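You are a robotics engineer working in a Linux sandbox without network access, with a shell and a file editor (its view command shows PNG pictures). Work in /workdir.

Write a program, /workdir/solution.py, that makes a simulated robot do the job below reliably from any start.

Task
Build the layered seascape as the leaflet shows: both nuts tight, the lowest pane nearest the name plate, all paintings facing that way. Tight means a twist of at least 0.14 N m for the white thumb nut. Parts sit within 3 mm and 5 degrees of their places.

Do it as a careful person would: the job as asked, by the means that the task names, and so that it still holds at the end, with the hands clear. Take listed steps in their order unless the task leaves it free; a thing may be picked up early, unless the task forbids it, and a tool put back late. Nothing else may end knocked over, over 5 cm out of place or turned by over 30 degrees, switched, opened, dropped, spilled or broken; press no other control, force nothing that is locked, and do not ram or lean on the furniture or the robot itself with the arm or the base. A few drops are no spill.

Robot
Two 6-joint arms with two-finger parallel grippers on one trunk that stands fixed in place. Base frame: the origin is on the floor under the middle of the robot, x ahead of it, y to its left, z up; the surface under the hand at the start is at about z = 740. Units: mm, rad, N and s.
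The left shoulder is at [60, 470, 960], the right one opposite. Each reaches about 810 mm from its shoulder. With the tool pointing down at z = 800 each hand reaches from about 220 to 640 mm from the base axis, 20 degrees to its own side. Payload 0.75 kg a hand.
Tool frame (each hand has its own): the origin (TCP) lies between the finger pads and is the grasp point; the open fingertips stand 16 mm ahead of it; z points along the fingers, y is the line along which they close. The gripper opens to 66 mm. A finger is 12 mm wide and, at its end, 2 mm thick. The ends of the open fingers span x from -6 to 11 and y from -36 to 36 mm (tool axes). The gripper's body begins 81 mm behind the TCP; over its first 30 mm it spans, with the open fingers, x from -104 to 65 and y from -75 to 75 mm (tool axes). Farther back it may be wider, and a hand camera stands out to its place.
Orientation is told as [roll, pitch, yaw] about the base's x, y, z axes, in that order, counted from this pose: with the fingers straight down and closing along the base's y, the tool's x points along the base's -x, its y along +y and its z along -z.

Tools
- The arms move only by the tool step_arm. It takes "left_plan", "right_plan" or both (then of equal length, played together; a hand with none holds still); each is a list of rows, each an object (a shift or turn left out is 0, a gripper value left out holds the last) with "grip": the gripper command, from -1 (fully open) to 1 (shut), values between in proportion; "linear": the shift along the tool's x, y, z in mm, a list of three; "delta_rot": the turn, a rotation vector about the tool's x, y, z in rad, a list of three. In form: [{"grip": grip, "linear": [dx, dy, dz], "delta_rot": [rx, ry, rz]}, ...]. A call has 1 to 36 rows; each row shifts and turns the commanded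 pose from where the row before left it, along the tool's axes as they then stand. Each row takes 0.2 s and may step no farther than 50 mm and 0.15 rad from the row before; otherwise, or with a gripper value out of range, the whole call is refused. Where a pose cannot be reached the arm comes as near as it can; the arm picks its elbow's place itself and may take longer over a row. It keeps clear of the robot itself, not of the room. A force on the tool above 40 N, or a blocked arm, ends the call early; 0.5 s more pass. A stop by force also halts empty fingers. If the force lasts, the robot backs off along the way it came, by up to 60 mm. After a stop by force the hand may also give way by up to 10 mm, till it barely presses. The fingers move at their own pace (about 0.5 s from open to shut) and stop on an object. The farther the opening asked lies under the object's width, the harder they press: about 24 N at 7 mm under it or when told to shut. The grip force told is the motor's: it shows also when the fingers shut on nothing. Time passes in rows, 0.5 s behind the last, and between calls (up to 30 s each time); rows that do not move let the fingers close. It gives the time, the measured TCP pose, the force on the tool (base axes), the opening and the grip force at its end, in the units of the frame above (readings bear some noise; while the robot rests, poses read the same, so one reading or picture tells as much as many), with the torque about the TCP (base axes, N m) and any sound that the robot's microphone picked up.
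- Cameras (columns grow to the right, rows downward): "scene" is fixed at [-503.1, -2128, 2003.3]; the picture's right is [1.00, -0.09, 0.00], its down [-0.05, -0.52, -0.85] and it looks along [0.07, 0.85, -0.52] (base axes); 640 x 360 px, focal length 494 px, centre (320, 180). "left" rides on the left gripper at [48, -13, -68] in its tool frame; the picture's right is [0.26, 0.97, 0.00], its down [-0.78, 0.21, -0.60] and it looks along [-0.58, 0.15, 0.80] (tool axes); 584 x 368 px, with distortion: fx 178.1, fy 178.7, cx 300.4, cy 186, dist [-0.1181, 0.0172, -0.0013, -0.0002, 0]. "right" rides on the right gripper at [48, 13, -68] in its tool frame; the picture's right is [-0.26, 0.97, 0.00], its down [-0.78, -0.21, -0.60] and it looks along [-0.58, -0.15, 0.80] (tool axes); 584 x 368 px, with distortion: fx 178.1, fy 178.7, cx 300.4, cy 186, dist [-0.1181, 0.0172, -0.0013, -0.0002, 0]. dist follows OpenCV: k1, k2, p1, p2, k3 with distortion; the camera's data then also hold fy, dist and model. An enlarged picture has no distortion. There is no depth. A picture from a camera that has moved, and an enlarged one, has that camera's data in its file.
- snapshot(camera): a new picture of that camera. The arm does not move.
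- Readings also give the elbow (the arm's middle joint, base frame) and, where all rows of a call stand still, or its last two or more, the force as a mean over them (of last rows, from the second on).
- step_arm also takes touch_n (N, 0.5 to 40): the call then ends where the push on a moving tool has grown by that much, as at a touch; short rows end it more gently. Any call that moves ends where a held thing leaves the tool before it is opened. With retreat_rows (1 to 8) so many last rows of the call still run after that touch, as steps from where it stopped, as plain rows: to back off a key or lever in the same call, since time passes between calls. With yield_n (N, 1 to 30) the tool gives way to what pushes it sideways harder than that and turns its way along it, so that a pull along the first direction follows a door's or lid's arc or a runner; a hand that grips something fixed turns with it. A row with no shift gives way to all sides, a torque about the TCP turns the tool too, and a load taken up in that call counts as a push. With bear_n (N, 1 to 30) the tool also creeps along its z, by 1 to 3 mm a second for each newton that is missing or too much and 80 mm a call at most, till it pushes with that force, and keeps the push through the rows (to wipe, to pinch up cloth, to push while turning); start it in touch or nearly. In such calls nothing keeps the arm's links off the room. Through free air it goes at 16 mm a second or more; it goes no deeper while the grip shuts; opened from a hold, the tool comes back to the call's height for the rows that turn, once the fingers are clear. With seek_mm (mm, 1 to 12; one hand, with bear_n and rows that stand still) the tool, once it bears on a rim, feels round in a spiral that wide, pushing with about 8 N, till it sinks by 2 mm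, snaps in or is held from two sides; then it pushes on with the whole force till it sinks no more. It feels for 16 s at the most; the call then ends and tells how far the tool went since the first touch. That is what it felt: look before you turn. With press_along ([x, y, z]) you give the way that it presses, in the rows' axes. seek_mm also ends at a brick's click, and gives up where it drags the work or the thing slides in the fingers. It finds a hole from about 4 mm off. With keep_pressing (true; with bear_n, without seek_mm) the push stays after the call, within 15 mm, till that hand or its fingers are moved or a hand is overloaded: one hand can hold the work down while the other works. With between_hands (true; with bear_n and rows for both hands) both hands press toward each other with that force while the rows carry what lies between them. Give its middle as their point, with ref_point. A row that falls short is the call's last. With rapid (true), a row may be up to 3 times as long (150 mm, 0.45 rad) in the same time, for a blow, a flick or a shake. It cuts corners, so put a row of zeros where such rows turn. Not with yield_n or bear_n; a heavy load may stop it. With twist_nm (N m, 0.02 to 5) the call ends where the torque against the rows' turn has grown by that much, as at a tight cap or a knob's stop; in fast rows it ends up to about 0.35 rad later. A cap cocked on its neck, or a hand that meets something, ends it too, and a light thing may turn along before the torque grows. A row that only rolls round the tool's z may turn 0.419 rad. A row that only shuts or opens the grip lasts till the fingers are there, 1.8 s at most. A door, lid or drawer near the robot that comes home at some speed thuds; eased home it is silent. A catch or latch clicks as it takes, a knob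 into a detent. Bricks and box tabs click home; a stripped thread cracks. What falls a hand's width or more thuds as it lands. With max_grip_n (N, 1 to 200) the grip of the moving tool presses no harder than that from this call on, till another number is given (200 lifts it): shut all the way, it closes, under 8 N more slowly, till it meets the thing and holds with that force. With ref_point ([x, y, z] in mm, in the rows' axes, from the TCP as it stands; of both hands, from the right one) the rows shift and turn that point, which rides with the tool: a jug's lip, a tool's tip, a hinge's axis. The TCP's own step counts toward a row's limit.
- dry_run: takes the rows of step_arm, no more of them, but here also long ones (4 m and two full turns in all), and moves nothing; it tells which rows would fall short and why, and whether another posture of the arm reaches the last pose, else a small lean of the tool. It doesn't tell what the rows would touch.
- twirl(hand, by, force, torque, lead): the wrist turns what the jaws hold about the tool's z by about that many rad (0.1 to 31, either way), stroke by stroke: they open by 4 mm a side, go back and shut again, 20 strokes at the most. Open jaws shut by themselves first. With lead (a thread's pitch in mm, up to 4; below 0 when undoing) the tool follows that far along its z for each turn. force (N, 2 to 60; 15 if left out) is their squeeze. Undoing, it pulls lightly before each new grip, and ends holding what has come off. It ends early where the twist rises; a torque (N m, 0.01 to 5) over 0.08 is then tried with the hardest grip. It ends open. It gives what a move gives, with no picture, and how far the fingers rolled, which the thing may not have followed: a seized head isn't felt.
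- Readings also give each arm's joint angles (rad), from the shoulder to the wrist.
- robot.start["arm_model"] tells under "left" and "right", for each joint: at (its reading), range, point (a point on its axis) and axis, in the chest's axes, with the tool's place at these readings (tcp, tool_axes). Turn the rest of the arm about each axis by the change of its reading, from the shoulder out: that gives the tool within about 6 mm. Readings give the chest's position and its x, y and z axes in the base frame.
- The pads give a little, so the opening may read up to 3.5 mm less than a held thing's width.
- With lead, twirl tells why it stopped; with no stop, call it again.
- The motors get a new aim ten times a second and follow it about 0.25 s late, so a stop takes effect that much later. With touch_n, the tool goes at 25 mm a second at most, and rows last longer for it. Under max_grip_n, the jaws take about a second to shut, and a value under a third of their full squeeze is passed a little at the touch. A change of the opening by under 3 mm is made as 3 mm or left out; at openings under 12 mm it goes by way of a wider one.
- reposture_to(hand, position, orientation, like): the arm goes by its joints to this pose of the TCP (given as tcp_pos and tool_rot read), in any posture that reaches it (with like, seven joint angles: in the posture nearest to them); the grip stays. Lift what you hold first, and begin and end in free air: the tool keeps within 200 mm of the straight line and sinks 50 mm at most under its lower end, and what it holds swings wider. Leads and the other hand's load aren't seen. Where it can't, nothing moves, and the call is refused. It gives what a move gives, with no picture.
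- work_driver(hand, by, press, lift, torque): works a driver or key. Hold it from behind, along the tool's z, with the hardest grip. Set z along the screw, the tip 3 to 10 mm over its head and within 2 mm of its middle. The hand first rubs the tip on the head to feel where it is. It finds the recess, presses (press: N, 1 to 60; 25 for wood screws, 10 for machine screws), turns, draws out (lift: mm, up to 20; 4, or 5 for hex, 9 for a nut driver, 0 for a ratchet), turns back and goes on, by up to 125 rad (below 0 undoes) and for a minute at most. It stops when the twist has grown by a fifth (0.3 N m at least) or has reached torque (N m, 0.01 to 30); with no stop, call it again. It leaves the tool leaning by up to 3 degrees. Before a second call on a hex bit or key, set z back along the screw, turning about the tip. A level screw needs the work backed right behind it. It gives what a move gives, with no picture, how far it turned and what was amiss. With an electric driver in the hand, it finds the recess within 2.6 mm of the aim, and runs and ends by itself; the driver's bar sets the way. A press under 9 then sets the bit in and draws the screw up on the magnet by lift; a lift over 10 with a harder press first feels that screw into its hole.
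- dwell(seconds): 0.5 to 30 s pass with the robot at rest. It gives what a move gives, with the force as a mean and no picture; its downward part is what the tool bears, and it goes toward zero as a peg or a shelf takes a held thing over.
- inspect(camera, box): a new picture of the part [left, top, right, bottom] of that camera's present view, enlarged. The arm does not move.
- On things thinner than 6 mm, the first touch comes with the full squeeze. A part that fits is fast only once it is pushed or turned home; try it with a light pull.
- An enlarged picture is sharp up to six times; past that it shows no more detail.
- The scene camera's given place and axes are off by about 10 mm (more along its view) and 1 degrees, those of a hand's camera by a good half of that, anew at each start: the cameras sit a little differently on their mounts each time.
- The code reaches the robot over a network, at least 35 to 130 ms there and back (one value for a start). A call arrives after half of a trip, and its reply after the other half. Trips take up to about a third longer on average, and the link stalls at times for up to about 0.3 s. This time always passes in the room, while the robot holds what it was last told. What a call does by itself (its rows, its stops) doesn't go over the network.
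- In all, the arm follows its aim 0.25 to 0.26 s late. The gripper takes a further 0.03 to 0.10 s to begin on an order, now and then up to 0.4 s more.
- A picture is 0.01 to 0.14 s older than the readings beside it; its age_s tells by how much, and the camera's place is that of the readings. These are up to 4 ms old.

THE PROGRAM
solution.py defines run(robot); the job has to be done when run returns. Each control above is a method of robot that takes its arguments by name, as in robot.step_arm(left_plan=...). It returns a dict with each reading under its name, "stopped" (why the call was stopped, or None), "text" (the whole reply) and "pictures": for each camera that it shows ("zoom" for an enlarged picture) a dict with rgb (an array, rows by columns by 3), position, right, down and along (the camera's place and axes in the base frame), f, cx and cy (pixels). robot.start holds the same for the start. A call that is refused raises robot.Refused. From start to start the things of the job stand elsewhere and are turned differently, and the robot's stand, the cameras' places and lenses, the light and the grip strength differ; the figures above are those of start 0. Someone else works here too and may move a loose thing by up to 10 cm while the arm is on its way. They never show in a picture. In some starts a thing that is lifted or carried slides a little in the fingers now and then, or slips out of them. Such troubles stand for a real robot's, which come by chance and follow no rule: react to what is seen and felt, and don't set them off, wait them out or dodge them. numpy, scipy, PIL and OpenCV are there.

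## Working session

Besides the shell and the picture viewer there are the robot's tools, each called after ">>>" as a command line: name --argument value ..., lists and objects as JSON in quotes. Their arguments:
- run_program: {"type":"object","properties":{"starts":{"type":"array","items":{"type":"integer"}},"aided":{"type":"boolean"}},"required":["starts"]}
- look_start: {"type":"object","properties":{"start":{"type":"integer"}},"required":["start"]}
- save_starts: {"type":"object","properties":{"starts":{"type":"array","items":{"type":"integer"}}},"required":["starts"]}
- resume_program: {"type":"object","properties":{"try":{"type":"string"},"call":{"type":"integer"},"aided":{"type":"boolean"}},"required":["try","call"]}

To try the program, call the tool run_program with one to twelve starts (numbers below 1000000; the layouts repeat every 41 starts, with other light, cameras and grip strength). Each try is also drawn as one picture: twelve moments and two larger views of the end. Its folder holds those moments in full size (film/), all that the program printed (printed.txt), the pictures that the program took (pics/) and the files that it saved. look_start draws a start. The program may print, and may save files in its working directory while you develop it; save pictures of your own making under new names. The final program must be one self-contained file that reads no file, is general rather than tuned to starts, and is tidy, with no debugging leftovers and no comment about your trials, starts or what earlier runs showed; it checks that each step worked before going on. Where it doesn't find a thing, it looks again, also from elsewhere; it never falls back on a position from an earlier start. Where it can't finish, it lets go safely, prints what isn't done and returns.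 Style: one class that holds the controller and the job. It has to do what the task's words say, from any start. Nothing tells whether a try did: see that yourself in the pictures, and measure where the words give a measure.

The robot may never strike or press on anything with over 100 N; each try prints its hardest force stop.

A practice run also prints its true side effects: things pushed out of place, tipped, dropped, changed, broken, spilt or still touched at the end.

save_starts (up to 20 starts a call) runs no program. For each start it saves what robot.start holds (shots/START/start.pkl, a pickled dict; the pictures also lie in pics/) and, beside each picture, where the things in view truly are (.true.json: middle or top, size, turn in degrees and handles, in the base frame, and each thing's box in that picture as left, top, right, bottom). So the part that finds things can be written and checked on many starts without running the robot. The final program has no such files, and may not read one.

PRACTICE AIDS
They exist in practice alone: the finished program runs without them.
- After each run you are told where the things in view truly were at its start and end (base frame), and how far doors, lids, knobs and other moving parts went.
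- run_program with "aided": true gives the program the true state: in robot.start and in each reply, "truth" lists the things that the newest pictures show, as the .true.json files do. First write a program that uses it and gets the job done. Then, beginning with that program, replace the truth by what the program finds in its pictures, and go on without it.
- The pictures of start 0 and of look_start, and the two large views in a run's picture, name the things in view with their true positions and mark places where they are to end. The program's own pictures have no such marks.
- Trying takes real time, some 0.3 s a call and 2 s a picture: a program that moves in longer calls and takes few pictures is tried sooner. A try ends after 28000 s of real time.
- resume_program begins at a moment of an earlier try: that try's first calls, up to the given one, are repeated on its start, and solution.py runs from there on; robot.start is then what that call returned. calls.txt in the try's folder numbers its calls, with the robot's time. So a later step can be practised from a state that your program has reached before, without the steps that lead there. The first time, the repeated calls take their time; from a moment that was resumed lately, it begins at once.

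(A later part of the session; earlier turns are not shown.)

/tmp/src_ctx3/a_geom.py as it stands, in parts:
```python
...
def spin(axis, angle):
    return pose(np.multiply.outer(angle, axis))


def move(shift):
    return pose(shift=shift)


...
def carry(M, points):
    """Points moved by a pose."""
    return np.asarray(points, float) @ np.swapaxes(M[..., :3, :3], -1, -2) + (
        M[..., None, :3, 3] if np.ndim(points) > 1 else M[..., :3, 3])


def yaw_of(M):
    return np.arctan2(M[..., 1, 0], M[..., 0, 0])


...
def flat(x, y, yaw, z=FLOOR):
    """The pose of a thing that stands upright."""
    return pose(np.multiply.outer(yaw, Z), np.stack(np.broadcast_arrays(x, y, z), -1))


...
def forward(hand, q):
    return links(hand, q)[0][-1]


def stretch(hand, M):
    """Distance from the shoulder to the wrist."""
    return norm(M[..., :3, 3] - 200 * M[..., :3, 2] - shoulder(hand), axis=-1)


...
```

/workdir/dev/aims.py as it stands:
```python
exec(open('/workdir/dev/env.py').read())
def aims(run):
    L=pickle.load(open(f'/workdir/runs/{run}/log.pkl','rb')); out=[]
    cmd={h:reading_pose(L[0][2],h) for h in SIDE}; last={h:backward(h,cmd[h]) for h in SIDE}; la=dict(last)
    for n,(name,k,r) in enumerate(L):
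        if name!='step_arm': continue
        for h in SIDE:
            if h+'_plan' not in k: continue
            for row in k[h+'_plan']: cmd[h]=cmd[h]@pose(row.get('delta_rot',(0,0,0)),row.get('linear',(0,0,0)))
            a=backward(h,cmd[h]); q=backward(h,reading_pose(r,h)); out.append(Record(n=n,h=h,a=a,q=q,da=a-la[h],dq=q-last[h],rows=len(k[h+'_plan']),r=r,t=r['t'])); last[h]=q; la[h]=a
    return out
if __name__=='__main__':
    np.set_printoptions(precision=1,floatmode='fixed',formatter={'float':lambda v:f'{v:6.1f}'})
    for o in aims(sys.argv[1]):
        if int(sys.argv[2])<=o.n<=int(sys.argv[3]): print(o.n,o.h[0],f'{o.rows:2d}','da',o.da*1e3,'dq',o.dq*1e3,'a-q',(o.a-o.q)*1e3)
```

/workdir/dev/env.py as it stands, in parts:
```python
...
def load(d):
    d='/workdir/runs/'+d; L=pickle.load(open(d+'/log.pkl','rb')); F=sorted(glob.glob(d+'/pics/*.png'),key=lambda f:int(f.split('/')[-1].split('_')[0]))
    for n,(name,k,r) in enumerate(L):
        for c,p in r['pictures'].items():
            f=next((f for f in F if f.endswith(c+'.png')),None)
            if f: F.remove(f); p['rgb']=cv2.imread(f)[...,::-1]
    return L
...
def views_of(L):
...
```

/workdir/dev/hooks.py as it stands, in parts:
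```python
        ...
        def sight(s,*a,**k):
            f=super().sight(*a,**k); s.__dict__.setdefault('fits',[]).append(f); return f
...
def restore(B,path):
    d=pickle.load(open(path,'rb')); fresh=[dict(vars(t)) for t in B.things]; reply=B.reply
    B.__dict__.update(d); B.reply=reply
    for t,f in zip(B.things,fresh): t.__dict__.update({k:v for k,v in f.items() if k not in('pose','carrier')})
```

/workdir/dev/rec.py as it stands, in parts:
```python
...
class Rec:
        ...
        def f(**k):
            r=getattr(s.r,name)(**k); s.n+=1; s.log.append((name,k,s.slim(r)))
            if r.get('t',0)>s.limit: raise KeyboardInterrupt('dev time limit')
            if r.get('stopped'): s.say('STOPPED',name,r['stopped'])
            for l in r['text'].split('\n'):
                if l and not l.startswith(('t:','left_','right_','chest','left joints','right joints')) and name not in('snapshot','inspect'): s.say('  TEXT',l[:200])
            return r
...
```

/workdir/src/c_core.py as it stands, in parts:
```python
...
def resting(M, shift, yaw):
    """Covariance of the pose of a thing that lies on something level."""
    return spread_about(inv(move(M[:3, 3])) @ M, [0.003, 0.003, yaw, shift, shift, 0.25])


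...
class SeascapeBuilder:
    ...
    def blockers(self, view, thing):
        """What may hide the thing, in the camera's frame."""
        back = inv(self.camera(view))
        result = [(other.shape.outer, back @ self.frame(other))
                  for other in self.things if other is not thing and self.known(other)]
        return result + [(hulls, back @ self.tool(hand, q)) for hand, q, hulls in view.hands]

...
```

```bash
cd /workdir/runs && f(){ sed -n "/$2/,\$p" 020_start$1/log.txt | grep -v "^ *File\|^    \|glide\|^$" | cut -c1-170 | head -$3; }; echo == 44; f 44 "MARK bar" 45; echo == 45; f 45 "MARK rails" 50
```

```text
== 44
87 MARK bar t 163.1
87 MOUNT rail
87 STAGE rail
87 PLAN rail None
87 PLAN rail None
87 Traceback (most recent call last):
RuntimeError: no hand can take the rail to its place
== 45
111 MARK rails t 203.5
111 HOME
111 HOME -> (420.8,14.2,750.1|0.0,0.0,-0.5)
111 STAGE nut
111 PLAN nut ('left', 1, 0.0, '(0.0,0.0,20.0|-0.0,-0.0,-90.0)')
111 STAGE -> ..
111 STAGE nut
111 PLAN nut ('right', 3, 0.0, '(0.0,0.0,20.0|0.0,0.0,180.0)')
111 STAGE -> ..
111 DRAG
111 PLAN base ('left', 0, 0.9, '(-7.3,0.0,37.0|-49.6,0.0,173.0)')
111 TAKE_HOLD base
112  travel left True [522.51  28.42 821.95] miss [-0.92 -1.19  1.34]
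113   see base True 0.71/503/1.2 0.71/504/0.9 0.71/504/0.7 moved (0.2,-0.1,0.6|0.0,-0.1,-0.2) pose (529.9,28.5,749.9|0.0,-0.1,-0.6)
117   grip left 0 -> 20.9 32.7
117 TAKE_HOLD -> True
119   grip left 38.0 -> 38.0 0.0
121     TRUE seascape base [468.0, 18.0, 778.0] yaw -89.0 z [750.0, 806.0] tilt=0
121     TRUE light bar [468.0, 18.0, 771.0] yaw -89.0 z [763.0, 779.0] tilt=0
121     TRUE notched rail [468.0, 83.0, 785.0] yaw 91.0 z [772.0, 798.0] tilt=0
121     TRUE notched rail [470.0, -47.0, 785.0] yaw -89.0 z [772.0, 798.0] tilt=0
121   see base False 0.52/503/1.5 0.56/484/2.4 0.56/483/1.1 moved (0.0,0.0,0.0|-0.0,0.0,-0.0) pose (432.4,18.1,750.0|0.0,0.0,0.5)
121   see light bar True 0.67/121/3.2 0.67/121/2.9 0.67/122/1.6 moved (6.9,-0.7,0.2|0.0,-0.0,1.2) pose (-0.5,-0.6,13.6|0.0,0.1,-180.0)
121 DRAG -> None
121 MARK near t 219.4
121 MOUNT nut
121 STAGE nut
121 PLAN nut ('left', 1, 0.0, '(0.0,0.0,20.0|-0.0,-0.0,-90.0)')
121 STAGE -> ..
121 PICK nut
121 TAKE_HOLD nut
122  travel left True [418.55 204.94 804.97] miss [0.95 0.26 0.14]
123   see nut True 0.79/34/1.5 0.79/34/1.0 0.79/34/0.4 moved (0.1,1.8,-0.6|0.1,0.1,0.0) pose (418.9,205.7,749.9|0.0,-0.0,0.1)
127   grip left 0 -> 18.7 33.0
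127 TAKE_HOLD -> True
128 PICK -> True
128 INSERT left
128 APPROACH left
130  travel left True [424.97  89.91 843.93] miss [1.27 0.39 0.76]
131     TRUE white thumb nut [428.0, 88.0, 835.0] yaw -84.0 z [826.0, 844.0] tilt=0
131   see nut True 0.79/36/1.9 0.82/36/1.5 0.84/36/0.8 moved (0.1,1.3,-0.1|0.1,0.0,-0.0) pose (0.8,0.0,19.0|-127.2,-127.2,0.2)
131   see base False 0.36/477/2.6 0.36/477/2.1 0.40/464/1.7 moved (0.0,0.0,-0.0|0.0,0.0,0.0) pose (426.8,18.9,750.0|-0.0,-0.0,1.6)
131 LOCATE base
132  travel left True [ 300.  330. 1000.] miss [ 1.15 -0.96 -2.28]
133  travel right True [382.27 -33.84 935.15] miss [-0.03 -0.15  2.9 ]
134     TRUE white thumb nut [304.0, 329.0, 988.0] yaw 165.0 z [979.0, 997.0] tilt=0
135  travel right True [461.96 -72.23 921.79] miss [-0.18 -0.92  0.56]
136     TRUE white thumb nut [304.0, 329.0, 987.0] yaw 165.0 z [979.0, 996.0] tilt=0
137  travel right True [416.98 -30.56 941.06] miss [ 0.25 -0.25 -0.49]
138     TRUE white thumb nut [304.0, 329.0, 987.0] yaw 165.0 z [978.0, 996.0] tilt=0
```

```bash
cd /workdir/runs && sed -n '/MARK rails/,$p' 020_start45/log.txt | grep "glide" | head -6 | cut -c1-150; echo; sed -n '/MARK found/,$p' 020_start44/log.txt | grep -v "^ *File\|^    \|^$\|-> \.\." | cut -c1-175 | head -70; grep "see rail\|see nut" 020_start44/log.txt | cut -c1-170
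```

```text
114   glide left True miss [-1.09 -1.22 -0.21] [ 0.12 -0.1  -0.16] F [4.0, -5.7, 4.8] op 37.8 
115   glide left True miss [-1.08 -1.07  0.09] [ 0.04 -0.13 -0.09] F [3.4, -5.0, 4.0] op 37.8 
116   glide left True miss [-1.11 -0.64 -0.13] [ 0.15 -0.1  -0.13] F [-2.8, 2.2, 6.2] op 37.8 
118   glide left True miss [11.19  3.96  6.7 ] [-0.41 -0.62  0.94] F [7.1, -0.5, -7.4] op 20.9 
120   glide left True miss [-0.21 -1.08  1.64] [-0.36  0.05  0.05] F [-0.3, 1.6, -7.7] op 38.0 
124   glide left True miss [ 0.8  -0.   -0.22] [-0.09  0.02  0.06] F [2.9, -3.4, 5.0] op 38.0 

47 MARK found t 89.1
47 MOUNT light bar
47 STAGE light bar
47 PLAN light bar ('left', 0, 0.0, '(-5.4,0.0,22.3|-25.1,0.0,178.2)')
47 PICK light bar
47 TAKE_HOLD light bar
48  travel right True [ 300. -330. 1000.] miss [-1.54 -0.68  1.08]
49  travel left True [294.46 -56.12 807.51] miss [-1.55 -0.9   3.83]
50     TRUE light bar [315.0, -111.0, 758.0] yaw 6.0 z [750.0, 766.0] tilt=0
50   see light bar False 0.21/164/1.0 0.21/164/0.7 0.48/121/2.1 moved (0.0,0.0,0.0|-0.0,0.0,0.0) pose (295.0,-61.5,750.2|-0.1,-0.0,-84.1)
50 LOCATE light bar
51  travel left True [ 300.  330. 1000.] miss [-4.31  0.59  0.25]
52  travel right True [255.34 -74.79 943.16] miss [-0.24 -0.17 -1.1 ]
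54  travel right True [ 308.3  -101.12  943.16] miss [-0.44 -1.38 -0.3 ]
56  travel right True [ 300. -330. 1000.] miss [-1.1  -2.24 -0.94]
57  travel left True [307.67 -22.67 944.  ] miss [ 0.22  0.11 -1.66]
59  travel left True [ 300.  330. 1000.] miss [ 0.85 -4.29 -0.51]
60  travel right True [ 364.35 -109.43  928.75] miss [3.66 0.26 1.14]
61 EXAMINE light bar
62  travel left True [443.55 227.68 892.59] miss [3.43 1.87 0.67]
63 MATCH light bar
63 MATCH -> False
63 EXAMINE -> False
63 EXAMINE light bar
64  travel right True [ 354.94 -125.82  892.16] miss [0.84 0.94 1.26]
65 MATCH light bar
65   see light bar True 0.96/214/2.6 moved (-3.9,-1.7,2.1|0.1,-0.0,0.2) pose (312.7,-108.8,750.2|0.0,-0.1,-83.8)
65 MATCH -> True
65 EXAMINE -> True
65 LOCATE -> None
65 TAKE_HOLD -> False
65 PICK -> False
65 STAGE light bar
65 PLAN light bar ('left', 0, 0.3, '(-6.4,0.0,21.5|-37.4,0.0,176.1)')
65 PICK light bar
65 TAKE_HOLD light bar
66  travel right True [ 300. -330. 1000.] miss [-0.81  3.49 -2.31]
67  travel left True [ 312.01 -102.44  806.64] miss [ 3.75 -0.01  2.82]
68   see light bar True 0.94/162/1.5 0.94/162/1.1 0.94/162/0.6 moved (-2.0,1.3,-0.3|-0.1,0.2,0.2) pose (313.4,-107.8,750.2|0.0,-0.1,-83.7)
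69   glide left True miss [ 1.4  -0.03 -0.9 ] [0.1  0.1  0.07] F [2.5, -3.7, 5.0] op 38.1 
70   glide left True miss [0.31 0.98 0.42] [0.09 0.13 0.11] F [2.0, -2.8, 4.1] op 38.1 
71   glide left True miss [ 0.37 -1.56  3.21] [-0.31 -0.36 -0.23] F [-5.5, 10.1, 4.3] op 38.1 
72   grip left 0 -> 21.1 27.8
72 TAKE_HOLD -> True
73   glide left True miss [ 0.76 -0.1   0.03] [ 0.13 -0.23  0.11] F [0.3, 1.0, -8.1] op 21.1 in base (-157.2,-141.4,36.4|0.2,-0.1,-84.7)
73 PICK -> True
73 INSERT left
73 APPROACH left
75  travel left True [464.21  33.58 819.71] miss [ 1.71  1.79 -0.54]
76     TRUE light bar [471.0, 34.0, 804.0] yaw 91.0 z [790.0, 817.0] tilt=10
76   see light bar True 0.86/198/0.9 0.86/198/0.6 0.86/198/0.3 moved (-0.8,0.0,0.0|-0.0,0.0,0.0) pose (-6.7,-0.0,23.2|-175.9,0.0,-38.0)
76   see base True 0.89/160/2.9 0.89/160/2.0 0.90/160/0.8 moved (3.5,-0.1,-0.6|-0.1,0.1,-0.3) pose (471.8,34.2,749.7|-0.0,-0.2,0.5)
77   glide left True miss [ 0.78 -1.39  1.38] [ 0.06 -0.11  0.62] F [-15.1, 19.3, 2.0] op 21.1 in base (-1.2,0.7,38.8|10.0,2.4,0.6)
78     TRUE light bar [475.0, 31.0, 796.0] yaw 91.0 z [783.0, 809.0] tilt=10
78   see light bar True 0.87/198/1.5 0.88/197/1.1 0.88/198/0.5 moved (0.1,0.1,0.1|0.0,-0.0,-0.0) pose (-6.6,-0.0,23.2|-176.0,-0.0,-37.9)
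78   see base True 0.91/164/0.6 0.91/164/0.5 0.91/164/0.2 moved (-0.2,0.1,0.1|-0.0,0.1,-0.0) pose (471.7,34.3,749.7|-0.0,-0.2,0.5)
79   glide left True miss [ 2.02 -0.75  0.66] [-0.22 -0.04 -0.02] F [2.0, -4.0, 3.6] op 21.1 in base (0.0,1.1,31.0|9.8,2.5,-0.0)
79 APPROACH -> None
80   glide left True miss [ 0.78  0.34 -0.04] [-0.    0.11  0.03] F [4.3, -5.8, 3.9] op 21.1 in base (-1.3,2.3,24.6|10.0,2.6,0.0)
81   glide left True miss [-0.05  0.96  1.75] [ 0.41  0.33 -0.26] F [-16.4, 21.6, 0.6] op 21.1 in base (0.8,0.1,26.4|10.4,2.8,-0.3)
82   glide left True miss [ 0.02  0.36 -2.43] [ 0.26  0.01 -0.13] F [15.4, -19.6, -7.4] op 21.1 in base (0.7,-0.2,16.3|2.3,0.5,-0.1)
83   glide left True miss [ 0.2   0.12 -0.64] [ 0.03 -0.01  0.08] F [13.9, -19.5, -5.6] op 21.1 in base (0.2,0.1,15.1|0.0,-0.0,0.1)
83 ENTERED left
84     TRUE light bar [475.0, 32.0, 772.0] yaw 91.0 z [764.0, 781.0] tilt=0
84   see light bar True 0.94/165/0.6 0.94/164/0.3 0.94/164/0.3 moved (0.1,0.0,0.1|-0.0,0.0,0.0) pose (-6.5,-0.0,23.2|-175.9,0.0,-37.9)
84   see base True 0.89/185/2.1 0.89/169/1.0 0.89/167/0.4 moved (1.0,-0.4,0.1|0.1,-0.0,0.0) pose (472.1,34.0,749.7|-0.0,-0.2,0.5)
84 ENTERED -> True
84 INSERT -> True
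84 RELEASE left light bar base
85   grip left 38.0 -> 38.1 0.0
38   see rail True 0.73/125/1.2 moved (4.1,-7.9,0.2|0.1,0.1,-0.5) pose (483.7,-100.2,776.1|0.7,-180.0,0.0)
40   see rail True 0.75/311/1.7 moved (-3.9,-12.4,0.0|-0.0,0.1,0.5) pose (481.5,175.3,750.0|0.0,0.0,0.5)
42   see nut True 0.93/63/0.4 moved (-1.7,-0.5,0.4|0.0,-0.0,-0.0) pose (343.3,-65.6,750.0|-0.0,0.0,-0.0)
44   see nut True 0.88/63/0.5 moved (-1.9,-1.1,-0.5|0.0,0.1,-0.0) pose (348.5,223.7,750.0|0.0,-0.0,0.0)
```

```bash
cd /workdir/runs && echo == 49; sed -n '/MARK near/,$p' 020_start49/log.txt | grep -v "^ *File\|^    [a-z^~]\|^$\|-> \.\.\|TIGHTEN" | sed -n '/APPROACH ->/,$p' | cut -c1-165 | head -42; grep "TRUE seascape base" 020_start49/log.txt
```

```text
== 49
169 APPROACH -> None
170   glide left True miss [-1.15  0.34 -0.01] [ 0.2  -0.01 -0.2 ] F [0.2, 0.2, 4.4] op 19.2 in base (-1.2,72.0,55.0|0.1,-0.2,104.7)
171   glide left True miss [-1.06  0.42  1.8 ] [ 0.26  0.   -0.09] F [-1.7, 1.0, 10.4] op 19.2 in base (-1.1,72.1,53.6|0.2,-0.2,104.8)
171 ENTERED left
172   roll left 2.75 16.0 twist 0.032 op 19.5 15.4 F [-8.7, 8.6, 6.8] tool [-1.61 72.91 70.87]
173     TRUE seascape base [401.0, 5.0, 778.0] yaw -90.0 z [750.0, 806.0] tilt=0
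173     TRUE notched rail [402.0, -60.0, 785.0] yaw -90.0 z [772.0, 798.0] tilt=0
173     TRUE white thumb nut [401.0, 76.0, 812.0] yaw -177.0 z [803.0, 821.0] tilt=0
173   see nut True 0.87/31/1.2 0.88/31/0.5 0.88/31/0.3 moved (0.2,0.1,0.1|0.1,0.4,0.0) pose (1.3,0.6,18.6|-0.0,-179.0,0.1)
173   see base True 0.73/548/2.1 0.73/548/1.9 0.73/549/1.7 moved (-0.2,-0.1,-0.1|0.1,0.1,0.2) pose (402.2,7.8,749.9|0.2,0.1,0.6)
173 ENTERED -> True
173 INSERT -> True
173 SCREW left
174   roll left -2.75 30.7 twist -0.018 op 30.6 0.0 F [-4.9, 7.0, 1.5] tool [-1.69 74.46 66.73]
175   glide left True miss [0.69 0.19 2.66] [-0.04 -0.31  0.12] F [1.0, -0.4, -6.9] op 30.6 
176   roll left 2.75 16.0 twist -0.013 op 19.2 14.3 F [5.6, -5.4, -1.0] tool [ 3.97 70.39 74.63]
177   roll left -2.75 30.7 twist 0.053 op 30.3 0.0 F [-3.8, 4.9, -6.1] tool [ 4.07 68.7  77.21]
178   glide left True miss [-0.88 -0.84 -0.99] [0.07 0.27 0.16] F [1.5, -1.3, 3.2] op 30.3 
179   roll left 2.75 16.0 twist 0.031 op 19.2 16.5 F [-6.0, 8.8, 1.0] tool [-0.39 72.16 68.01]
180   roll left -2.75 30.7 twist 0.051 op 30.3 0.1 F [-8.8, 9.9, 0.9] tool [-5.56 72.37 65.45]
181   glide left True miss [ 1.93 -2.21  2.86] [-0.22 -0.35 -0.16] F [-2.3, 1.0, -8.6] op 30.3 
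182 STOPPED step_arm stopped in row 7 (left hand): the held thing left the tool; the commanded pose is now the measured one
182   TEXT stopped in row 7 (left hand): the held thing left the tool; the commanded pose is now the measured one
182   roll left 2.75 16.0 twist -0.016 op 15.0 0.5 F [-4.2, 5.6, -1.1] tool [ 3.48 69.49 74.74]
183   roll left -2.75 30.7 twist -0.149 op 31.1 0.5 F [3.3, -8.1, 2.2] tool [-0.47 63.43 75.32]
184   glide left True miss [-0.47 -7.68  4.69] [-0.98 -0.85 -1.02] F [12.2, -19.0, 13.5] op 31.2 
185   roll left 2.75 16.0 twist 0.081 op 15.6 0.0 F [-1.8, 7.8, 3.1] tool [ 4.07 82.08 62.37]
186   roll left -2.75 30.7 twist -0.003 op 30.6 0.1 F [-6.4, 8.6, 3.2] tool [-3.47 77.81 60.6 ]
187   glide left True miss [-1.1   1.76 -4.96] [ 0.68  0.23 -0.22] F [-0.6, 3.1, -8.5] op 30.4 
188   roll left 2.75 16.0 twist 0.04 op 16.4 0.0 F [4.1, -5.8, -4.8] tool [ 0.32 68.49 70.97]
189   roll left -2.75 30.7 twist -0.053 op 30.4 0.1 F [10.2, -12.4, -2.7] tool [ 0.51 67.2  73.25]
190   glide left True miss [-0.64  2.16 -0.89] [ 0.17  0.31 -0.  ] F [12.2, -14.8, -3.7] op 30.4 
191   roll left 2.75 16.0 twist -0.012 op 16.4 0.0 F [5.0, -5.3, -2.3] tool [-1.31 75.46 69.31]
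192   roll left -2.75 30.7 twist 0.032 op 30.4 0.1 F [-0.6, 0.9, -3.9] tool [-1.21 75.06 70.11]
193   glide left True miss [-2.36 -0.85 -4.76] [0.32 0.41 0.  ] F [-9.2, 11.1, 3.2] op 30.4 
194   roll left 2.75 16.0 twist -0.029 op 16.2 0.1 F [-8.0, 10.8, 1.8] tool [-0.07 70.45 64.63]
195   roll left -2.75 30.7 twist 0.02 op 30.9 0.1 F [-0.6, 1.8, 3.1] tool [-0.16 69.55 64.63]
196   glide left True miss [-1.21  1.55 -4.66] [ 0.44  0.39 -0.  ] F [12.5, -15.8, -5.9] op 31.1 
197   roll left -2.7 0 twist 0.049 op 0.0 21.6 F [9.4, -11.4, -3.2] tool [-1.89 74.75 65.54]
198   roll left -2.65 None twist 0.048 op 0.0 21.8 F [10.4, -12.6, -3.4] tool [-1.79 74.86 65.73]
199   roll left -2.6 None twist 0.0 op 0.0 22.2 F [5.8, -6.1, -4.8] tool [-1.99 75.05 65.93]
200   roll left 2.75 16.0 twist -0.022 op 16.0 0.0 F [7.7, -9.4, -3.9] tool [-2.5  75.45 68.14]
6     TRUE seascape base [485.0, -20.0, 778.0] yaw -90.0 z [750.0, 806.0] tilt=0
156     TRUE seascape base [402.0, 5.0, 778.0] yaw -90.0 z [750.0, 806.0] tilt=0
173     TRUE seascape base [401.0, 5.0, 778.0] yaw -90.0 z [750.0, 806.0] tilt=0
```

```bash
cd /workdir/runs && echo == 50; sed -n '/MARK near/,$p' 020_start50/log.txt | grep "roll\|STOP" | cut -c1-125 | head -50
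```

```text
== 50
165   roll left 2.75 16.0 twist 0.048 op 19.0 16.9 F [-10.6, 9.0, 2.9] tool [ 0.66 70.92 70.89]
167   roll left -2.75 30.7 twist 0.029 op 31.1 0.0 F [-4.5, 4.5, 1.2] tool [ 1.73 70.15 71.24]
169   roll left 2.75 16.0 twist 0.066 op 19.6 16.4 F [6.4, -7.0, -1.5] tool [-0.88 71.23 70.1 ]
170   roll left -2.75 30.7 twist 0.017 op 30.4 0.0 F [6.1, -5.6, -4.1] tool [-0.2  72.22 71.02]
171   roll left 2.75 16.0 twist 0.066 op 19.2 16.4 F [6.5, -6.6, -0.6] tool [-1.2  72.17 70.73]
172   roll left -2.75 30.7 twist 0.054 op 31.3 0.1 F [6.9, -5.6, -5.2] tool [-0.48 72.84 71.81]
174   roll left 2.75 16.0 twist 0.005 op 19.6 18.7 F [-6.0, 6.8, 2.0] tool [ 1.95 71.49 69.42]
175   roll left -2.75 30.7 twist -0.068 op 30.6 0.1 F [-0.1, 0.3, 2.1] tool [ 2.03 69.58 69.67]
177   roll left 2.75 16.0 twist -0.023 op 19.4 16.7 F [1.6, -2.3, -2.1] tool [-1.91 72.12 70.76]
178   roll left -2.75 30.7 twist 0.025 op 30.3 0.0 F [6.5, -5.0, -3.8] tool [-1.78 72.32 71.46]
180   roll left 2.75 16.0 twist -0.024 op 19.4 15.2 F [-5.5, 5.5, -0.3] tool [ 2.1  71.08 69.22]
181   roll left -2.75 30.7 twist 0.043 op 30.3 0.2 F [-4.9, 5.3, 2.0] tool [ 1.88 70.49 69.31]
183   roll left 2.75 16.0 twist 0.225 op 19.4 15.7 F [4.7, -3.9, -1.3] tool [-1.13 72.35 70.12]
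184   roll left -2.75 30.7 twist 0.051 op 30.3 0.0 F [2.8, -3.5, -5.1] tool [-0.93 71.75 70.91]
185 STOPPED step_arm stopped in row 7 (left hand): the held thing left the tool; the commanded pose is now the measured one
185   roll left 2.75 16.0 twist 0.029 op 17.2 0.2 F [3.5, -3.0, 1.5] tool [-3.38 71.19 71.24]
186   roll left -2.75 30.7 twist -0.087 op 31.1 0.0 F [4.0, -6.2, 0.3] tool [-5.17 67.26 71.19]
188   roll left -2.7 0 twist 0.008 op 0.0 25.8 F [-5.0, 4.1, 3.0] tool [ 0.78 71.56 68.57]
189   roll left -2.65 None twist 0.018 op 0.0 26.2 F [-6.4, 4.5, 3.1] tool [ 0.87 71.56 68.57]
190   roll left -2.6 None twist -0.011 op 0.0 26.0 F [-1.8, 1.4, 2.9] tool [ 1.27 71.83 68.26]
191   roll left 2.75 16.0 twist 0.009 op 16.0 0.0 F [-4.3, 3.0, 3.8] tool [ 0.01 72.31 67.91]
192   roll left -2.75 30.7 twist 0.02 op 30.9 0.0 F [-3.4, 3.1, 2.6] tool [ 2.19 72.08 67.86]
194   roll left -2.7 0 twist 0.077 op 0.0 25.6 F [11.5, -10.9, -4.6] tool [-1.18 74.55 67.02]
195   roll left -2.65 None twist -0.026 op 0.0 25.6 F [2.6, -3.0, -6.3] tool [-1.57 74.87 67.12]
196   roll left -2.6 None twist 0.086 op 0.0 25.9 F [10.0, -8.3, -4.4] tool [-1.64 74.79 67.24]
197   roll left -2.55 None twist 0.114 op 0.0 25.6 F [7.7, -5.8, -4.8] tool [-1.74 74.8  67.44]
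198   roll left -2.5 None twist 0.084 op 0.0 26.2 F [7.8, -5.6, -4.8] tool [-1.64 74.99 67.54]
199   roll left -2.45 None twist 0.114 op 0.0 25.7 F [6.5, -5.9, -4.1] tool [-1.74 74.8  67.64]
200   roll left -2.4 None twist 0.047 op 0.0 25.6 F [7.3, -7.4, -4.4] tool [-2.19 74.41 67.72]
201   roll left -2.35 None twist 0.012 op 0.0 25.7 F [-0.3, -0.4, -5.8] tool [-2.44 75.04 67.95]
202   roll left -2.3 None twist 0.015 op 0.0 25.6 F [1.0, -2.2, -6.1] tool [-2.17 74.62 68.13]
203   roll left -2.25 None twist 0.079 op 0.0 25.9 F [6.5, -5.5, -5.1] tool [-1.64 74.6  68.63]
204   roll left -2.2 None twist -0.005 op 0.0 25.7 F [3.2, -3.3, -4.7] tool [-1.75 74.51 68.72]
205   roll left 2.75 16.0 twist 0.044 op 16.0 0.2 F [3.8, -3.7, -3.3] tool [-2.15 74.63 69.03]
206   roll left -2.75 30.7 twist 0.05 op 30.9 0.1 F [2.7, -2.8, -4.2] tool [-1.79 74.01 70.18]
208   roll left -2.7 0 twist -0.017 op 0.0 26.4 F [-10.9, 10.5, 2.2] tool [ 0.56 72.14 67.35]
209   roll left -2.65 None twist 0.077 op 0.0 25.7 F [-4.6, 5.4, 3.1] tool [ 0.72 72.35 67.39]
210   roll left -2.6 None twist 0.026 op 0.0 26.1 F [-5.4, 4.5, 3.1] tool [ 0.1  71.37 67.45]
211   roll left 2.75 16.0 twist 0.013 op 16.0 0.0 F [-3.1, 4.3, 2.5] tool [ 1.34 71.51 67.45]
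212   roll left -2.75 30.7 twist -0.01 op 30.9 0.2 F [-1.0, 1.0, 2.2] tool [ 2.1  70.86 67.22]
214   roll left -2.7 0 twist -0.038 op 0.0 26.3 F [9.4, -8.6, -7.5] tool [-0.64 73.43 66.83]
215   roll left -2.65 None twist 0.021 op 0.0 25.7 F [10.2, -9.3, -5.5] tool [-1.   73.66 67.34]
216   roll left -2.6 None twist 0.046 op 0.0 26.0 F [11.7, -11.2, -5.6] tool [-1.31 73.97 66.94]
217   roll left 2.75 16.0 twist 0.033 op 16.0 0.1 F [7.7, -8.4, -5.8] tool [-1.91 74.28 66.81]
218   roll left -2.75 30.7 twist -0.044 op 30.9 0.1 F [1.8, -3.1, -4.3] tool [-1.78 74.6  68.9 ]
220   roll left -2.7 0 twist 0.004 op 0.0 25.7 F [3.1, -2.8, -4.2] tool [ 1.99 70.31 72.16]
221   roll left -2.65 None twist -0.004 op 0.0 26.1 F [1.0, -1.4, -6.2] tool [ 2.48 69.98 72.34]
222   roll left -2.6 None twist 0.079 op 0.0 26.0 F [3.3, -3.0, -3.3] tool [ 2.46 69.78 72.54]
223   roll left 2.75 16.0 twist 0.018 op 16.0 0.0 F [2.2, -2.6, -3.4] tool [ 3.08 69.76 73.33]
224   roll left -2.75 30.7 twist 0.031 op 30.9 0.0 F [3.6, -4.0, -4.2] tool [ 2.91 69.16 73.99]
```

```bash
cd /workdir/runs && grep "TRUE seascape base" 020_start52/log.txt 020_start50/log.txt | cut -c1-100; echo == 54; sed -n '/MARK found/,$p' 020_start54/log.txt | grep -v "^ *File\|^    [a-z^~]\|^$\|-> \.\.\|TIGHTEN\|TRUE [^sl]" | sed -n '/PICK ->/,$p' | cut -c1-175 | head -36; grep "STOP" 020_start54/log.txt
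```

```text
020_start52/log.txt:6     TRUE seascape base [480.0, -17.0, 778.0] yaw -89.0 z [750.0, 806.0] tilt=0
020_start52/log.txt:120     TRUE seascape base [396.0, 8.0, 778.0] yaw -90.0 z [750.0, 806.0] tilt=0
020_start52/log.txt:148     TRUE seascape base [397.0, 8.0, 778.0] yaw -90.0 z [750.0, 806.0] tilt=0
020_start52/log.txt:183     TRUE seascape base [400.0, 8.0, 778.0] yaw -93.0 z [750.0, 806.0] tilt=0
020_start52/log.txt:229     TRUE seascape base [402.0, 4.0, 778.0] yaw -95.0 z [750.0, 806.0] tilt=0
020_start50/log.txt:6     TRUE seascape base [487.0, 139.0, 778.0] yaw -88.0 z [750.0, 806.0] tilt=0
020_start50/log.txt:90     TRUE seascape base [487.0, 138.0, 778.0] yaw -88.0 z [750.0, 806.0] tilt=
020_start50/log.txt:149     TRUE seascape base [391.0, 97.0, 778.0] yaw -87.0 z [750.0, 806.0] tilt=
020_start50/log.txt:166     TRUE seascape base [392.0, 96.0, 778.0] yaw -88.0 z [750.0, 806.0] tilt=
== 54
56 PICK -> True
56 INSERT left
56 APPROACH left
58  travel left True [515.65  10.4  817.85] miss [-4.56 -0.78  4.84]
59     TRUE light bar [514.0, 13.0, 808.0] yaw 90.0 z [795.0, 821.0] tilt=10
59   see light bar True 0.84/162/6.2 0.86/162/5.1 0.88/163/2.3 moved (2.0,1.4,0.1|0.1,0.0,0.0) pose (-4.4,-1.3,22.8|-172.8,-0.0,-49.9)
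59   see base True 0.91/140/2.2 0.91/140/1.5 0.91/140/0.6 moved (2.6,-0.8,0.6|-0.1,-0.1,-0.2) pose (524.2,10.7,749.9|0.0,-0.0,-0.1)
60   TEXT left hand out of reach, approached as far as the arm can: row 1 (row 1: joint 2 at its end (1 is at the shoulder); short by 12.0 mm and 0.017 rad)
60   glide left True miss [-5.07  1.08 12.96] [-0.25  0.21 -0.05] F [-1.5, 1.6, 3.5] op 21.1 in base (-7.1,3.0,50.3|9.8,2.7,-0.1)
61     TRUE light bar [514.0, 13.0, 808.0] yaw 90.0 z [794.0, 821.0] tilt=10
61   see light bar True 0.88/162/0.7 0.88/162/0.6 0.89/162/0.3 moved (-0.1,0.1,-0.0|-0.0,0.0,0.0) pose (-4.5,-1.4,22.7|-172.8,-0.0,-50.0)
61   see base True 0.91/141/0.5 0.91/141/0.4 0.91/141/0.2 moved (0.0,-0.0,0.0|-0.0,0.0,-0.0) pose (524.2,10.6,749.9|0.0,-0.0,-0.1)
62   glide left True miss [-6.89  3.06  5.6 ] [-0.    0.38 -0.03] F [5.7, -10.1, 1.8] op 21.1 in base (-9.0,5.0,35.9|10.0,2.9,-0.1)
62 APPROACH -> None
63   glide left True miss [-6.95  3.49  9.02] [ 0.09  0.36 -0.07] F [3.8, -5.8, 3.0] op 21.1 in base (-9.1,5.5,33.6|10.1,2.9,-0.1)
64   glide left True miss [-1.96 -0.38 13.83] [-0.23  0.3  -0.33] F [1.0, -0.6, -6.9] op 21.1 in base (-11.1,5.0,52.1|9.9,3.1,-0.5)
64 APPROACH left
65  travel left True [514.83   7.42 817.63] miss [-7.47  3.08  5.06]
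66     TRUE light bar [512.0, 15.0, 808.0] yaw 89.0 z [794.0, 823.0] tilt=11
66   see light bar True 0.88/163/0.5 0.88/163/0.4 0.88/163/0.2 moved (-0.0,0.0,-0.0|-0.0,-0.0,0.0) pose (-4.5,-1.4,22.8|-172.8,0.0,-50.0)
66   see base True 0.90/149/0.7 0.90/150/0.4 0.90/150/0.2 moved (0.4,-0.3,0.2|-0.1,-0.0,-0.0) pose (524.3,10.5,749.9|0.0,-0.0,-0.1)
67   glide left True miss [-5.96  4.28  7.83] [ 0.83  0.55 -0.25] F [1.6, -3.2, 4.0] op 21.1 in base (-8.2,6.5,45.2|10.8,3.0,-0.3)
68     TRUE light bar [513.0, 16.0, 802.0] yaw 89.0 z [788.0, 816.0] tilt=11
68   see light bar True 0.88/162/0.9 0.88/162/0.5 0.88/162/0.3 moved (-0.0,0.0,-0.1|-0.0,-0.0,-0.0) pose (-4.6,-1.5,22.9|-172.9,-0.0,-49.9)
68   see base True 0.86/205/0.5 0.86/205/0.4 0.86/205/0.2 moved (0.0,0.0,-0.0|0.0,0.0,0.0) pose (524.4,10.4,749.9|0.0,-0.0,-0.1)
69   glide left True miss [-7.45  6.28  3.67] [ 1.05  0.85 -0.4 ] F [2.0, -5.0, 3.5] op 21.1 in base (-9.7,8.6,34.0|11.1,3.3,-0.5)
69 APPROACH -> None
70   TEXT left hand out of reach, approached as far as the arm can: row 1 (row 1: joint 2 at its end (1 is at the shoulder); short by 8.0 mm and 0.017 rad)
70   glide left True miss [-7.43  6.48  8.99] [ 1.05  0.84 -0.39] F [1.1, -2.8, 3.6] op 21.1 in base (-9.7,8.8,33.6|11.1,3.3,-0.4)
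71   glide left True miss [-0.84  0.72 24.88] [-0.2  -0.13 -0.85] F [17.6, -23.7, -5.9] op 21.1 in base (-10.4,9.4,63.2|10.9,3.1,-1.3)
71 APPROACH left
72  travel left True [515.14   5.91 817.78] miss [-9.19 11.63  5.7 ]
73     TRUE light bar [510.0, 22.0, 809.0] yaw 89.0 z [794.0, 824.0] tilt=12
73   see light bar True 0.87/163/0.8 0.87/163/0.5 0.87/163/0.3 moved (0.1,-0.0,0.1|0.0,0.0,0.0) pose (-4.5,-1.4,22.8|-172.8,0.0,-49.9)
73   see base True 0.85/195/0.5 0.85/195/0.3 0.85/195/0.2 moved (0.3,-0.1,0.1|-0.0,-0.0,0.0) pose (524.4,10.3,749.9|0.0,-0.0,-0.1)
74   glide left True miss [-8.5  10.05  7.48] [ 1.24  1.26 -0.76] F [3.5, -7.3, 3.1] op 21.1 in base (-10.8,11.2,44.8|11.2,3.7,-0.8)
144 STOPPED step_arm stopped in row 7 (left hand): the force on the tool passed its limit at 40 N (the readings are from after the stop); the commanded pose is now the measured one
```

```bash
cd /workdir && python3 - <<'EOF'
exec(open('/workdir/dev/aims.py').read().split("if __name__")[0])
np.set_printoptions(precision=3)
L=pickle.load(open('runs/020_start54/log.pkl','rb'))
print([j['range'] for j in L[0][2]['arm_model']['left']['joints']])
for o in aims('020_start54'):
    if 52<=o.n<=63: print(o.n,o.rows,'aim',o.a,'q',o.q,round(float(stretch('left',forward('left',o.a)))),o.r['left_joint angles'])
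print(L[60][2]['text'][:400])
d=pickle.load(open('runs/020_start54/ck_found.pkl','rb')); print(d['state'][:28])
EOF
grep -h "out of reach" runs/0[12]*/log.txt | cut -c1-170 | sed 's/^[0-9]* *//' | sort | uniq -c | sort -rn | head -8; grep -c "out of reach" runs/020*/log.txt
```

```text
      2 TEXT right hand out of reach, approached as far as the arm can: row 1 (row 1: joint 6 at its end (1 is at the shoulder); short by 8.0 mm and 0.017 rad)
      1 TEXT left hand out of reach, approached as far as the arm can: row 2 (row 2: joint 2 at its end (1 is at the shoulder); short by 8.0 mm and 0.017 rad)
      1 TEXT left hand out of reach, approached as far as the arm can: row 2 (row 2: joint 2 at its end (1 is at the shoulder); short by 3.0 mm and 0.035 rad)
      1 TEXT left hand out of reach, approached as far as the arm can: row 2 (row 2: joint 2 at its end (1 is at the shoulder); short by 10.0 mm and 0.035 rad)
      1 TEXT left hand out of reach, approached as far as the arm can: row 1 (row 1: joint 2 at its end (1 is at the shoulder); short by 8.0 mm and 0.017 rad)
      1 TEXT left hand out of reach, approached as far as the arm can: row 1 (row 1: joint 2 at its end (1 is at the shoulder); short by 12.0 mm and 0.017 rad)
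runs/020_start42/log.txt:0
runs/020_start44/log.txt:0
runs/020_start45/log.txt:0
runs/020_start47/log.txt:0
runs/020_start49/log.txt:0
runs/020_start50/log.txt:0
runs/020_start52/log.txt:0
runs/020_start54/log.txt:5Traceback (most recent call last):
  File "<stdin>", line 4, in <module>
KeyError: 'joints'
```

```bash
cd /workdir && python3 - <<'EOF'
exec(open('/workdir/dev/aims.py').read().split("if __name__")[0])
np.set_printoptions(precision=3)
L=pickle.load(open('runs/020_start54/log.pkl','rb'))
print(str(L[0][2]['arm_model']['left'])[:900])
for o in aims('020_start54'):
    if 55<=o.n<=63: print(o.n,o.rows,'aim',o.a,'q',o.q,round(float(stretch('left',forward('left',o.a)))),o.r['left_joint angles'])
print(L[60][2]['text'][:400])
d=pickle.load(open('runs/020_start54/ck_found.pkl','rb')); print(d['state'][:28])
EOF
grep -l "joint 6 at" runs/*/log.txt; grep -h -B3 "joint 6 at" runs/*/log.txt | cut -c1-150 | head
```

```text
{'at': [0.95278, 0.53617, 0.0, 0.89378, 0.00209, 1.72665, 0.95103], 'range': [[-3.05433, 3.05433], [-1.81514, 1.22173], [0.0, 0.0], [0.03491, 3.10669], [-3.05433, 3.05433], [-1.8326, 2.19911], [-3.05433, 3.05433]], 'point': [[60.0, 470.0, -48.0], [60.0, 470.0, 0.0], [60.0, 470.0, 0.0], [178.5, 303.4, 227.5], [293.2, 142.0, 255.5], [350.6, 61.3, 269.6], [349.5, 62.4, 164.8]], 'axis': [[0.0, 0.0, -1.0], [0.815, 0.5795, 0.0], [0.0, 0.0, 0.0], [0.815, 0.5795, 0.0], [-0.5737, 0.8069, -0.1403], [0.8152, 0.5792, -0.0021], [0.0104, -0.011, 0.9999]], 'slides': [False, False, False, False, False, False, False], 'tcp': [348.6, 63.5, 69.8], 'tool_axes': [[-1.0, 0.0011, 0.0096], [0.0012, 0.9999, 0.011], [-0.0096, 0.011, -0.9999]]}
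55 1 aim [0.856 0.751 1.576 0.737 0.535 1.79 ] q [0.85  0.737 1.573 0.737 0.542 1.783] 467 [0.85, 0.738, 0.0, 1.573, 0.74, 0.541, 1.78]
56 5 aim [0.857 0.639 1.584 0.652 0.597 1.884] q [0.851 0.66  1.573 0.653 0.601 1.881] 466 [0.852, 0.66, 0.0, 1.574, 0.654, 0.6, 1.878]
57 36 aim [ 0.926  0.846  0.893 -0.173  1.181 -0.594] q [ 0.923  0.841  0.878 -0.167  1.196 -0.591] 569 [0.923, 0.841, 0.0, 0.878, -0.169, 1.197, -0.592]
58 23 aim [ 0.967  1.273  0.332 -0.57   1.389 -2.177] q [ 0.964  1.229  0.382 -0.566  1.37  -2.169] 604 [0.965, 1.236, 0.0, 0.37, -0.567, 1.375, -2.173]
60 2 aim [ 0.961  1.291  0.333 -0.571  1.376 -2.175] q [ 0.965  1.232  0.378 -0.567  1.372 -2.17 ] 604 [0.965, 1.236, 0.0, 0.37, -0.567, 1.375, -2.173]
62 3 aim [ 0.96   1.305  0.334 -0.572  1.369 -2.174] q [ 0.965  1.222  0.446 -0.573  1.327 -2.143] 604 [0.965, 1.225, 0.0, 0.442, -0.574, 1.33, -2.145]
63 2 aim [ 0.959  1.317  0.336 -0.571  1.364 -2.173] q [ 0.965  1.221  0.455 -0.575  1.321 -2.14 ] 604 [0.965, 1.223, 0.0, 0.452, -0.576, 1.321, -2.14]
t: 124.0
left_tcp_pos: [508.4, 7.6, 824.9]
left_tool_rot: [-0.232, 0.541, 3.014]
left_wrist_force: [-1.5, 1.6, 3.5]
left_moment: [0.17, 0.27, 0.14]
left_opening: 21.1
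left_grasp_force: 26.1
left_joint angles: [0.965, 1.236, 0.0, 0.37, -0.567, 1.375, -2.173]
left_elbow: [233.0, 221.1, 1002.0]
left hand out of reach, approached as far as the arm can: row 1 (row 1: joint 2 at its end (1 is at the sho
[-0.018 -0.006  0.005  0.049 -0.012 -0.013  0.     0.     0.     0.009  0.    -0.001  0.519 -0.01   0.001 -0.014 -1.477 -2.263 -0.055 -0.001 -0.002 -0.001 -0.    -0.    -0.     0.    -0.
 -0.   ]
runs/018_start0/log.txt
221 SCREW -> None
221 RELEASE right base
222   grip right 36.7 -> 36.9 0.0
223   TEXT right hand out of reach, approached as far as the arm can: row 1 (row 1: joint 6 at its end (1 is at the shoulder); short by 8.0 mm and 0.0
--
265 SCREW -> None
265 RELEASE right base
266   grip right 36.7 -> 36.9 0.1
267   TEXT right hand out of reach, approached as far as the arm can: row 1 (row 1: joint 6 at its end (1 is at the shoulder); short by 8.0 mm and 0.0
```

```bash
cd /workdir && cat > dev/y1.py <<'EOF'
# shares of the resting hypotheses in the examine pictures
exec(open('/workdir/dev/env.py').read())
exec(open('/workdir/dev/hooks.py').read().split('SHOW=True')[1].split('\n',1)[1])
for run in sys.argv[1:]:
    L=load(run); B,V=views_of(L); restore(B,f'/workdir/runs/{run}/ck_found.pkl'); log=open(f'/workdir/runs/{run}/log.txt').read().split('MARK found')[0].split('\n')
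    ns=[int(l.split()[0]) for l in log if ' see ' in l and ('rail' in l or 'bar' in l or 'nut' in l) and 'True' in l]
    for th,n in zip([B.bar,*B.rails,*B.nuts],ns):
        v=next(v for v in V if v.n==n); P=th.pose; c=th.shape.corners; mid=c.mean(0); x,y=carry(P,mid)[:2]; yaw=yaw_of(P); th.pose=None; o=[]
        for roll in range(4):
            rest=spin(X,roll*pi/2)@move(-mid); rest=move(-carry(rest,c)[:,2].min()*Z)@rest
            for turn in ((0,pi) if th.name!='nut' else (0,) if roll!=1 else (0,1,2)):
                M=flat(x+2,y-2,yaw+turn)@rest; f=B.sight(v,th.shape,lambda _:M,B.blockers(v,th),resting(M,5,.1)); o.append(f'{f.share:.2f}/{f.size:.0f}')
            o.append('|')
        th.pose=P; print(run[4:],th.name[:4],' '.join(o))
EOF
python3 dev/y1.py 020_start44 020_start42 020_start45 020_start47 020_start49 020_start50 020_start52 020_start54 | grep -v "^start4[2579] nut\|start5. nut\|start5. ligh"
```

```text
start44 ligh 0.96/170 0.96/170 | 0.54/104 0.54/104 | 0.96/107 0.95/107 | 0.54/104 0.54/104 |
start44 rail 0.26/337 0.47/321 | 0.45/122 0.43/125 | 0.73/125 0.53/121 | 0.23/265 0.35/348 |
start44 rail 0.75/311 0.41/410 | 0.41/113 0.47/258 | 0.40/189 0.70/116 | 0.30/428 0.26/242 |
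start44 nut 0.93/63 | 0.48/33 0.48/35 0.52/34 | 0.43/59 | 0.50/33 |
start44 nut 0.88/63 | 0.48/34 0.53/34 0.39/35 | 0.46/60 | 0.48/33 |
start42 ligh 0.97/173 0.97/173 | 0.54/109 0.60/110 | 0.98/112 0.98/111 | 0.54/109 0.54/108 |
start42 rail 0.83/352 0.65/344 | 0.33/255 0.42/126 | 0.50/135 0.90/127 | 0.29/259 0.28/389 |
start42 rail 0.84/333 0.54/435 | 0.50/121 0.36/269 | 0.77/123 0.78/123 | 0.34/428 0.34/253 |
start45 ligh 0.96/158 0.96/158 | 0.54/97 0.38/141 | 0.95/99 0.95/99 | 0.38/141 0.31/172 |
start45 rail 0.71/312 0.45/400 | 0.43/113 0.37/242 | 0.72/114 0.72/114 | 0.31/392 0.30/237 |
start45 rail 0.74/328 0.45/433 | 0.39/120 0.53/270 | 0.44/197 0.70/122 | 0.33/452 0.28/255 |
start47 ligh 0.97/157 0.97/157 | 0.52/96 0.38/140 | 0.96/99 0.96/98 | 0.38/140 0.38/171 |
start47 rail 0.75/339 0.47/429 | 0.43/121 0.37/257 | 0.60/148 0.71/123 | 0.34/420 0.26/266 |
start47 rail 0.30/332 0.46/310 | 0.46/117 0.43/120 | 0.74/120 0.56/161 | 0.23/258 0.28/252 |
start49 ligh 0.99/155 0.99/155 | 0.47/139 0.51/95 | 0.99/98 0.99/97 | 0.58/95 0.47/139 |
start49 rail 0.84/317 0.57/407 | 0.40/175 0.47/246 | 0.79/116 0.79/116 | 0.42/397 0.30/263 |
start49 rail 0.81/341 0.66/317 | 0.51/118 0.58/235 | 0.44/137 0.79/218 | 0.40/268 0.32/255 |
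start50 rail 0.86/335 0.70/335 | 0.60/173 0.75/140 | 0.56/125 0.90/125 | 0.30/246 0.53/349 |
start50 rail 0.83/337 0.53/442 | 0.51/124 0.33/274 | 0.43/205 0.80/126 | 0.32/439 0.36/266 |
start52 rail 0.81/311 0.54/393 | 0.41/171 0.51/241 | 0.47/188 0.77/113 | 0.43/387 0.33/238 |
start52 rail 0.75/327 0.44/433 | 0.41/120 0.53/270 | 0.45/197 0.74/122 | 0.32/451 0.29/251 |
start54 rail 0.81/319 0.62/406 | 0.55/172 0.61/244 | 0.55/181 0.78/115 | 0.48/367 0.31/251 |
start54 rail 0.76/327 0.43/432 | 0.39/120 0.52/269 | 0.45/197 0.70/121 | 0.31/449 0.28/252 |
```

View /workdir/runs/020_start44/ov038.jpg

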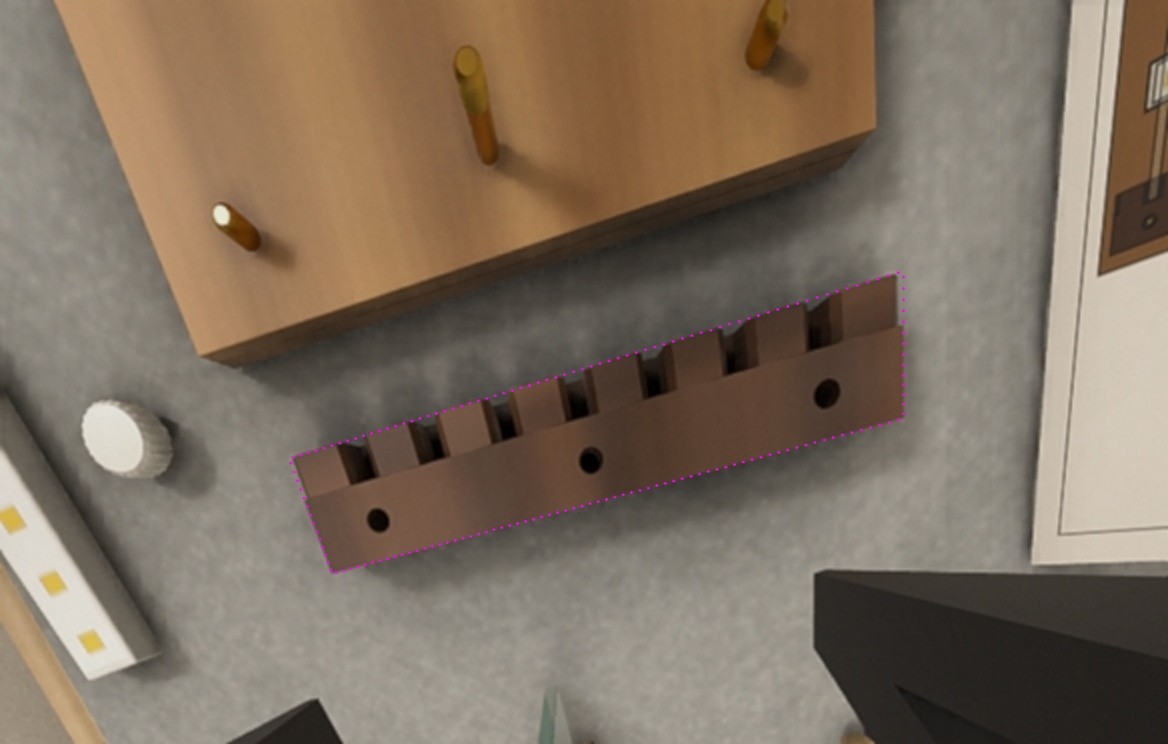

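```bash
cd /workdir && sed -i 's/M=flat(x+2,y-2,yaw+turn)@rest; f=B.sight(v,th.shape,lambda _:M,B.blockers(v,th),resting(M,5,.1))/M=flat(x,y,yaw+turn)@rest; f=B.sight(v,th.shape,lambda _:M,B.blockers(v,th),resting(M,1.5,.02))/' dev/y1.py && python3 dev/y1.py 020_start44 020_start47 | grep rail; grep "see rail" runs/020_start47/log.txt | head -2 | cut -c1-160
```

```text
start44 rail 0.26/339 0.26/348 | 0.45/121 0.45/123 | 0.73/125 0.53/121 | 0.23/263 0.14/265 |
start44 rail 0.75/311 0.45/405 | 0.24/163 0.30/243 | 0.43/183 0.70/116 | 0.26/398 0.24/287 |
start47 rail 0.75/339 0.47/429 | 0.32/123 0.39/260 | 0.37/192 0.70/123 | 0.34/421 0.27/255 |
start47 rail 0.30/329 0.28/342 | 0.45/117 0.46/117 | 0.74/120 0.19/130 | 0.24/254 0.15/260 |
39   see rail True 0.75/339/1.2 moved (2.0,-5.9,0.9|0.0,0.1,3.5) pose (488.5,-114.2,750.0|0.0,-0.0,-164.5)
41   see rail True 0.74/120/1.2 moved (-5.0,-4.4,-0.4|0.1,-0.0,-4.2) pose (510.2,169.6,776.1|-179.9,-6.7,0.0)
```

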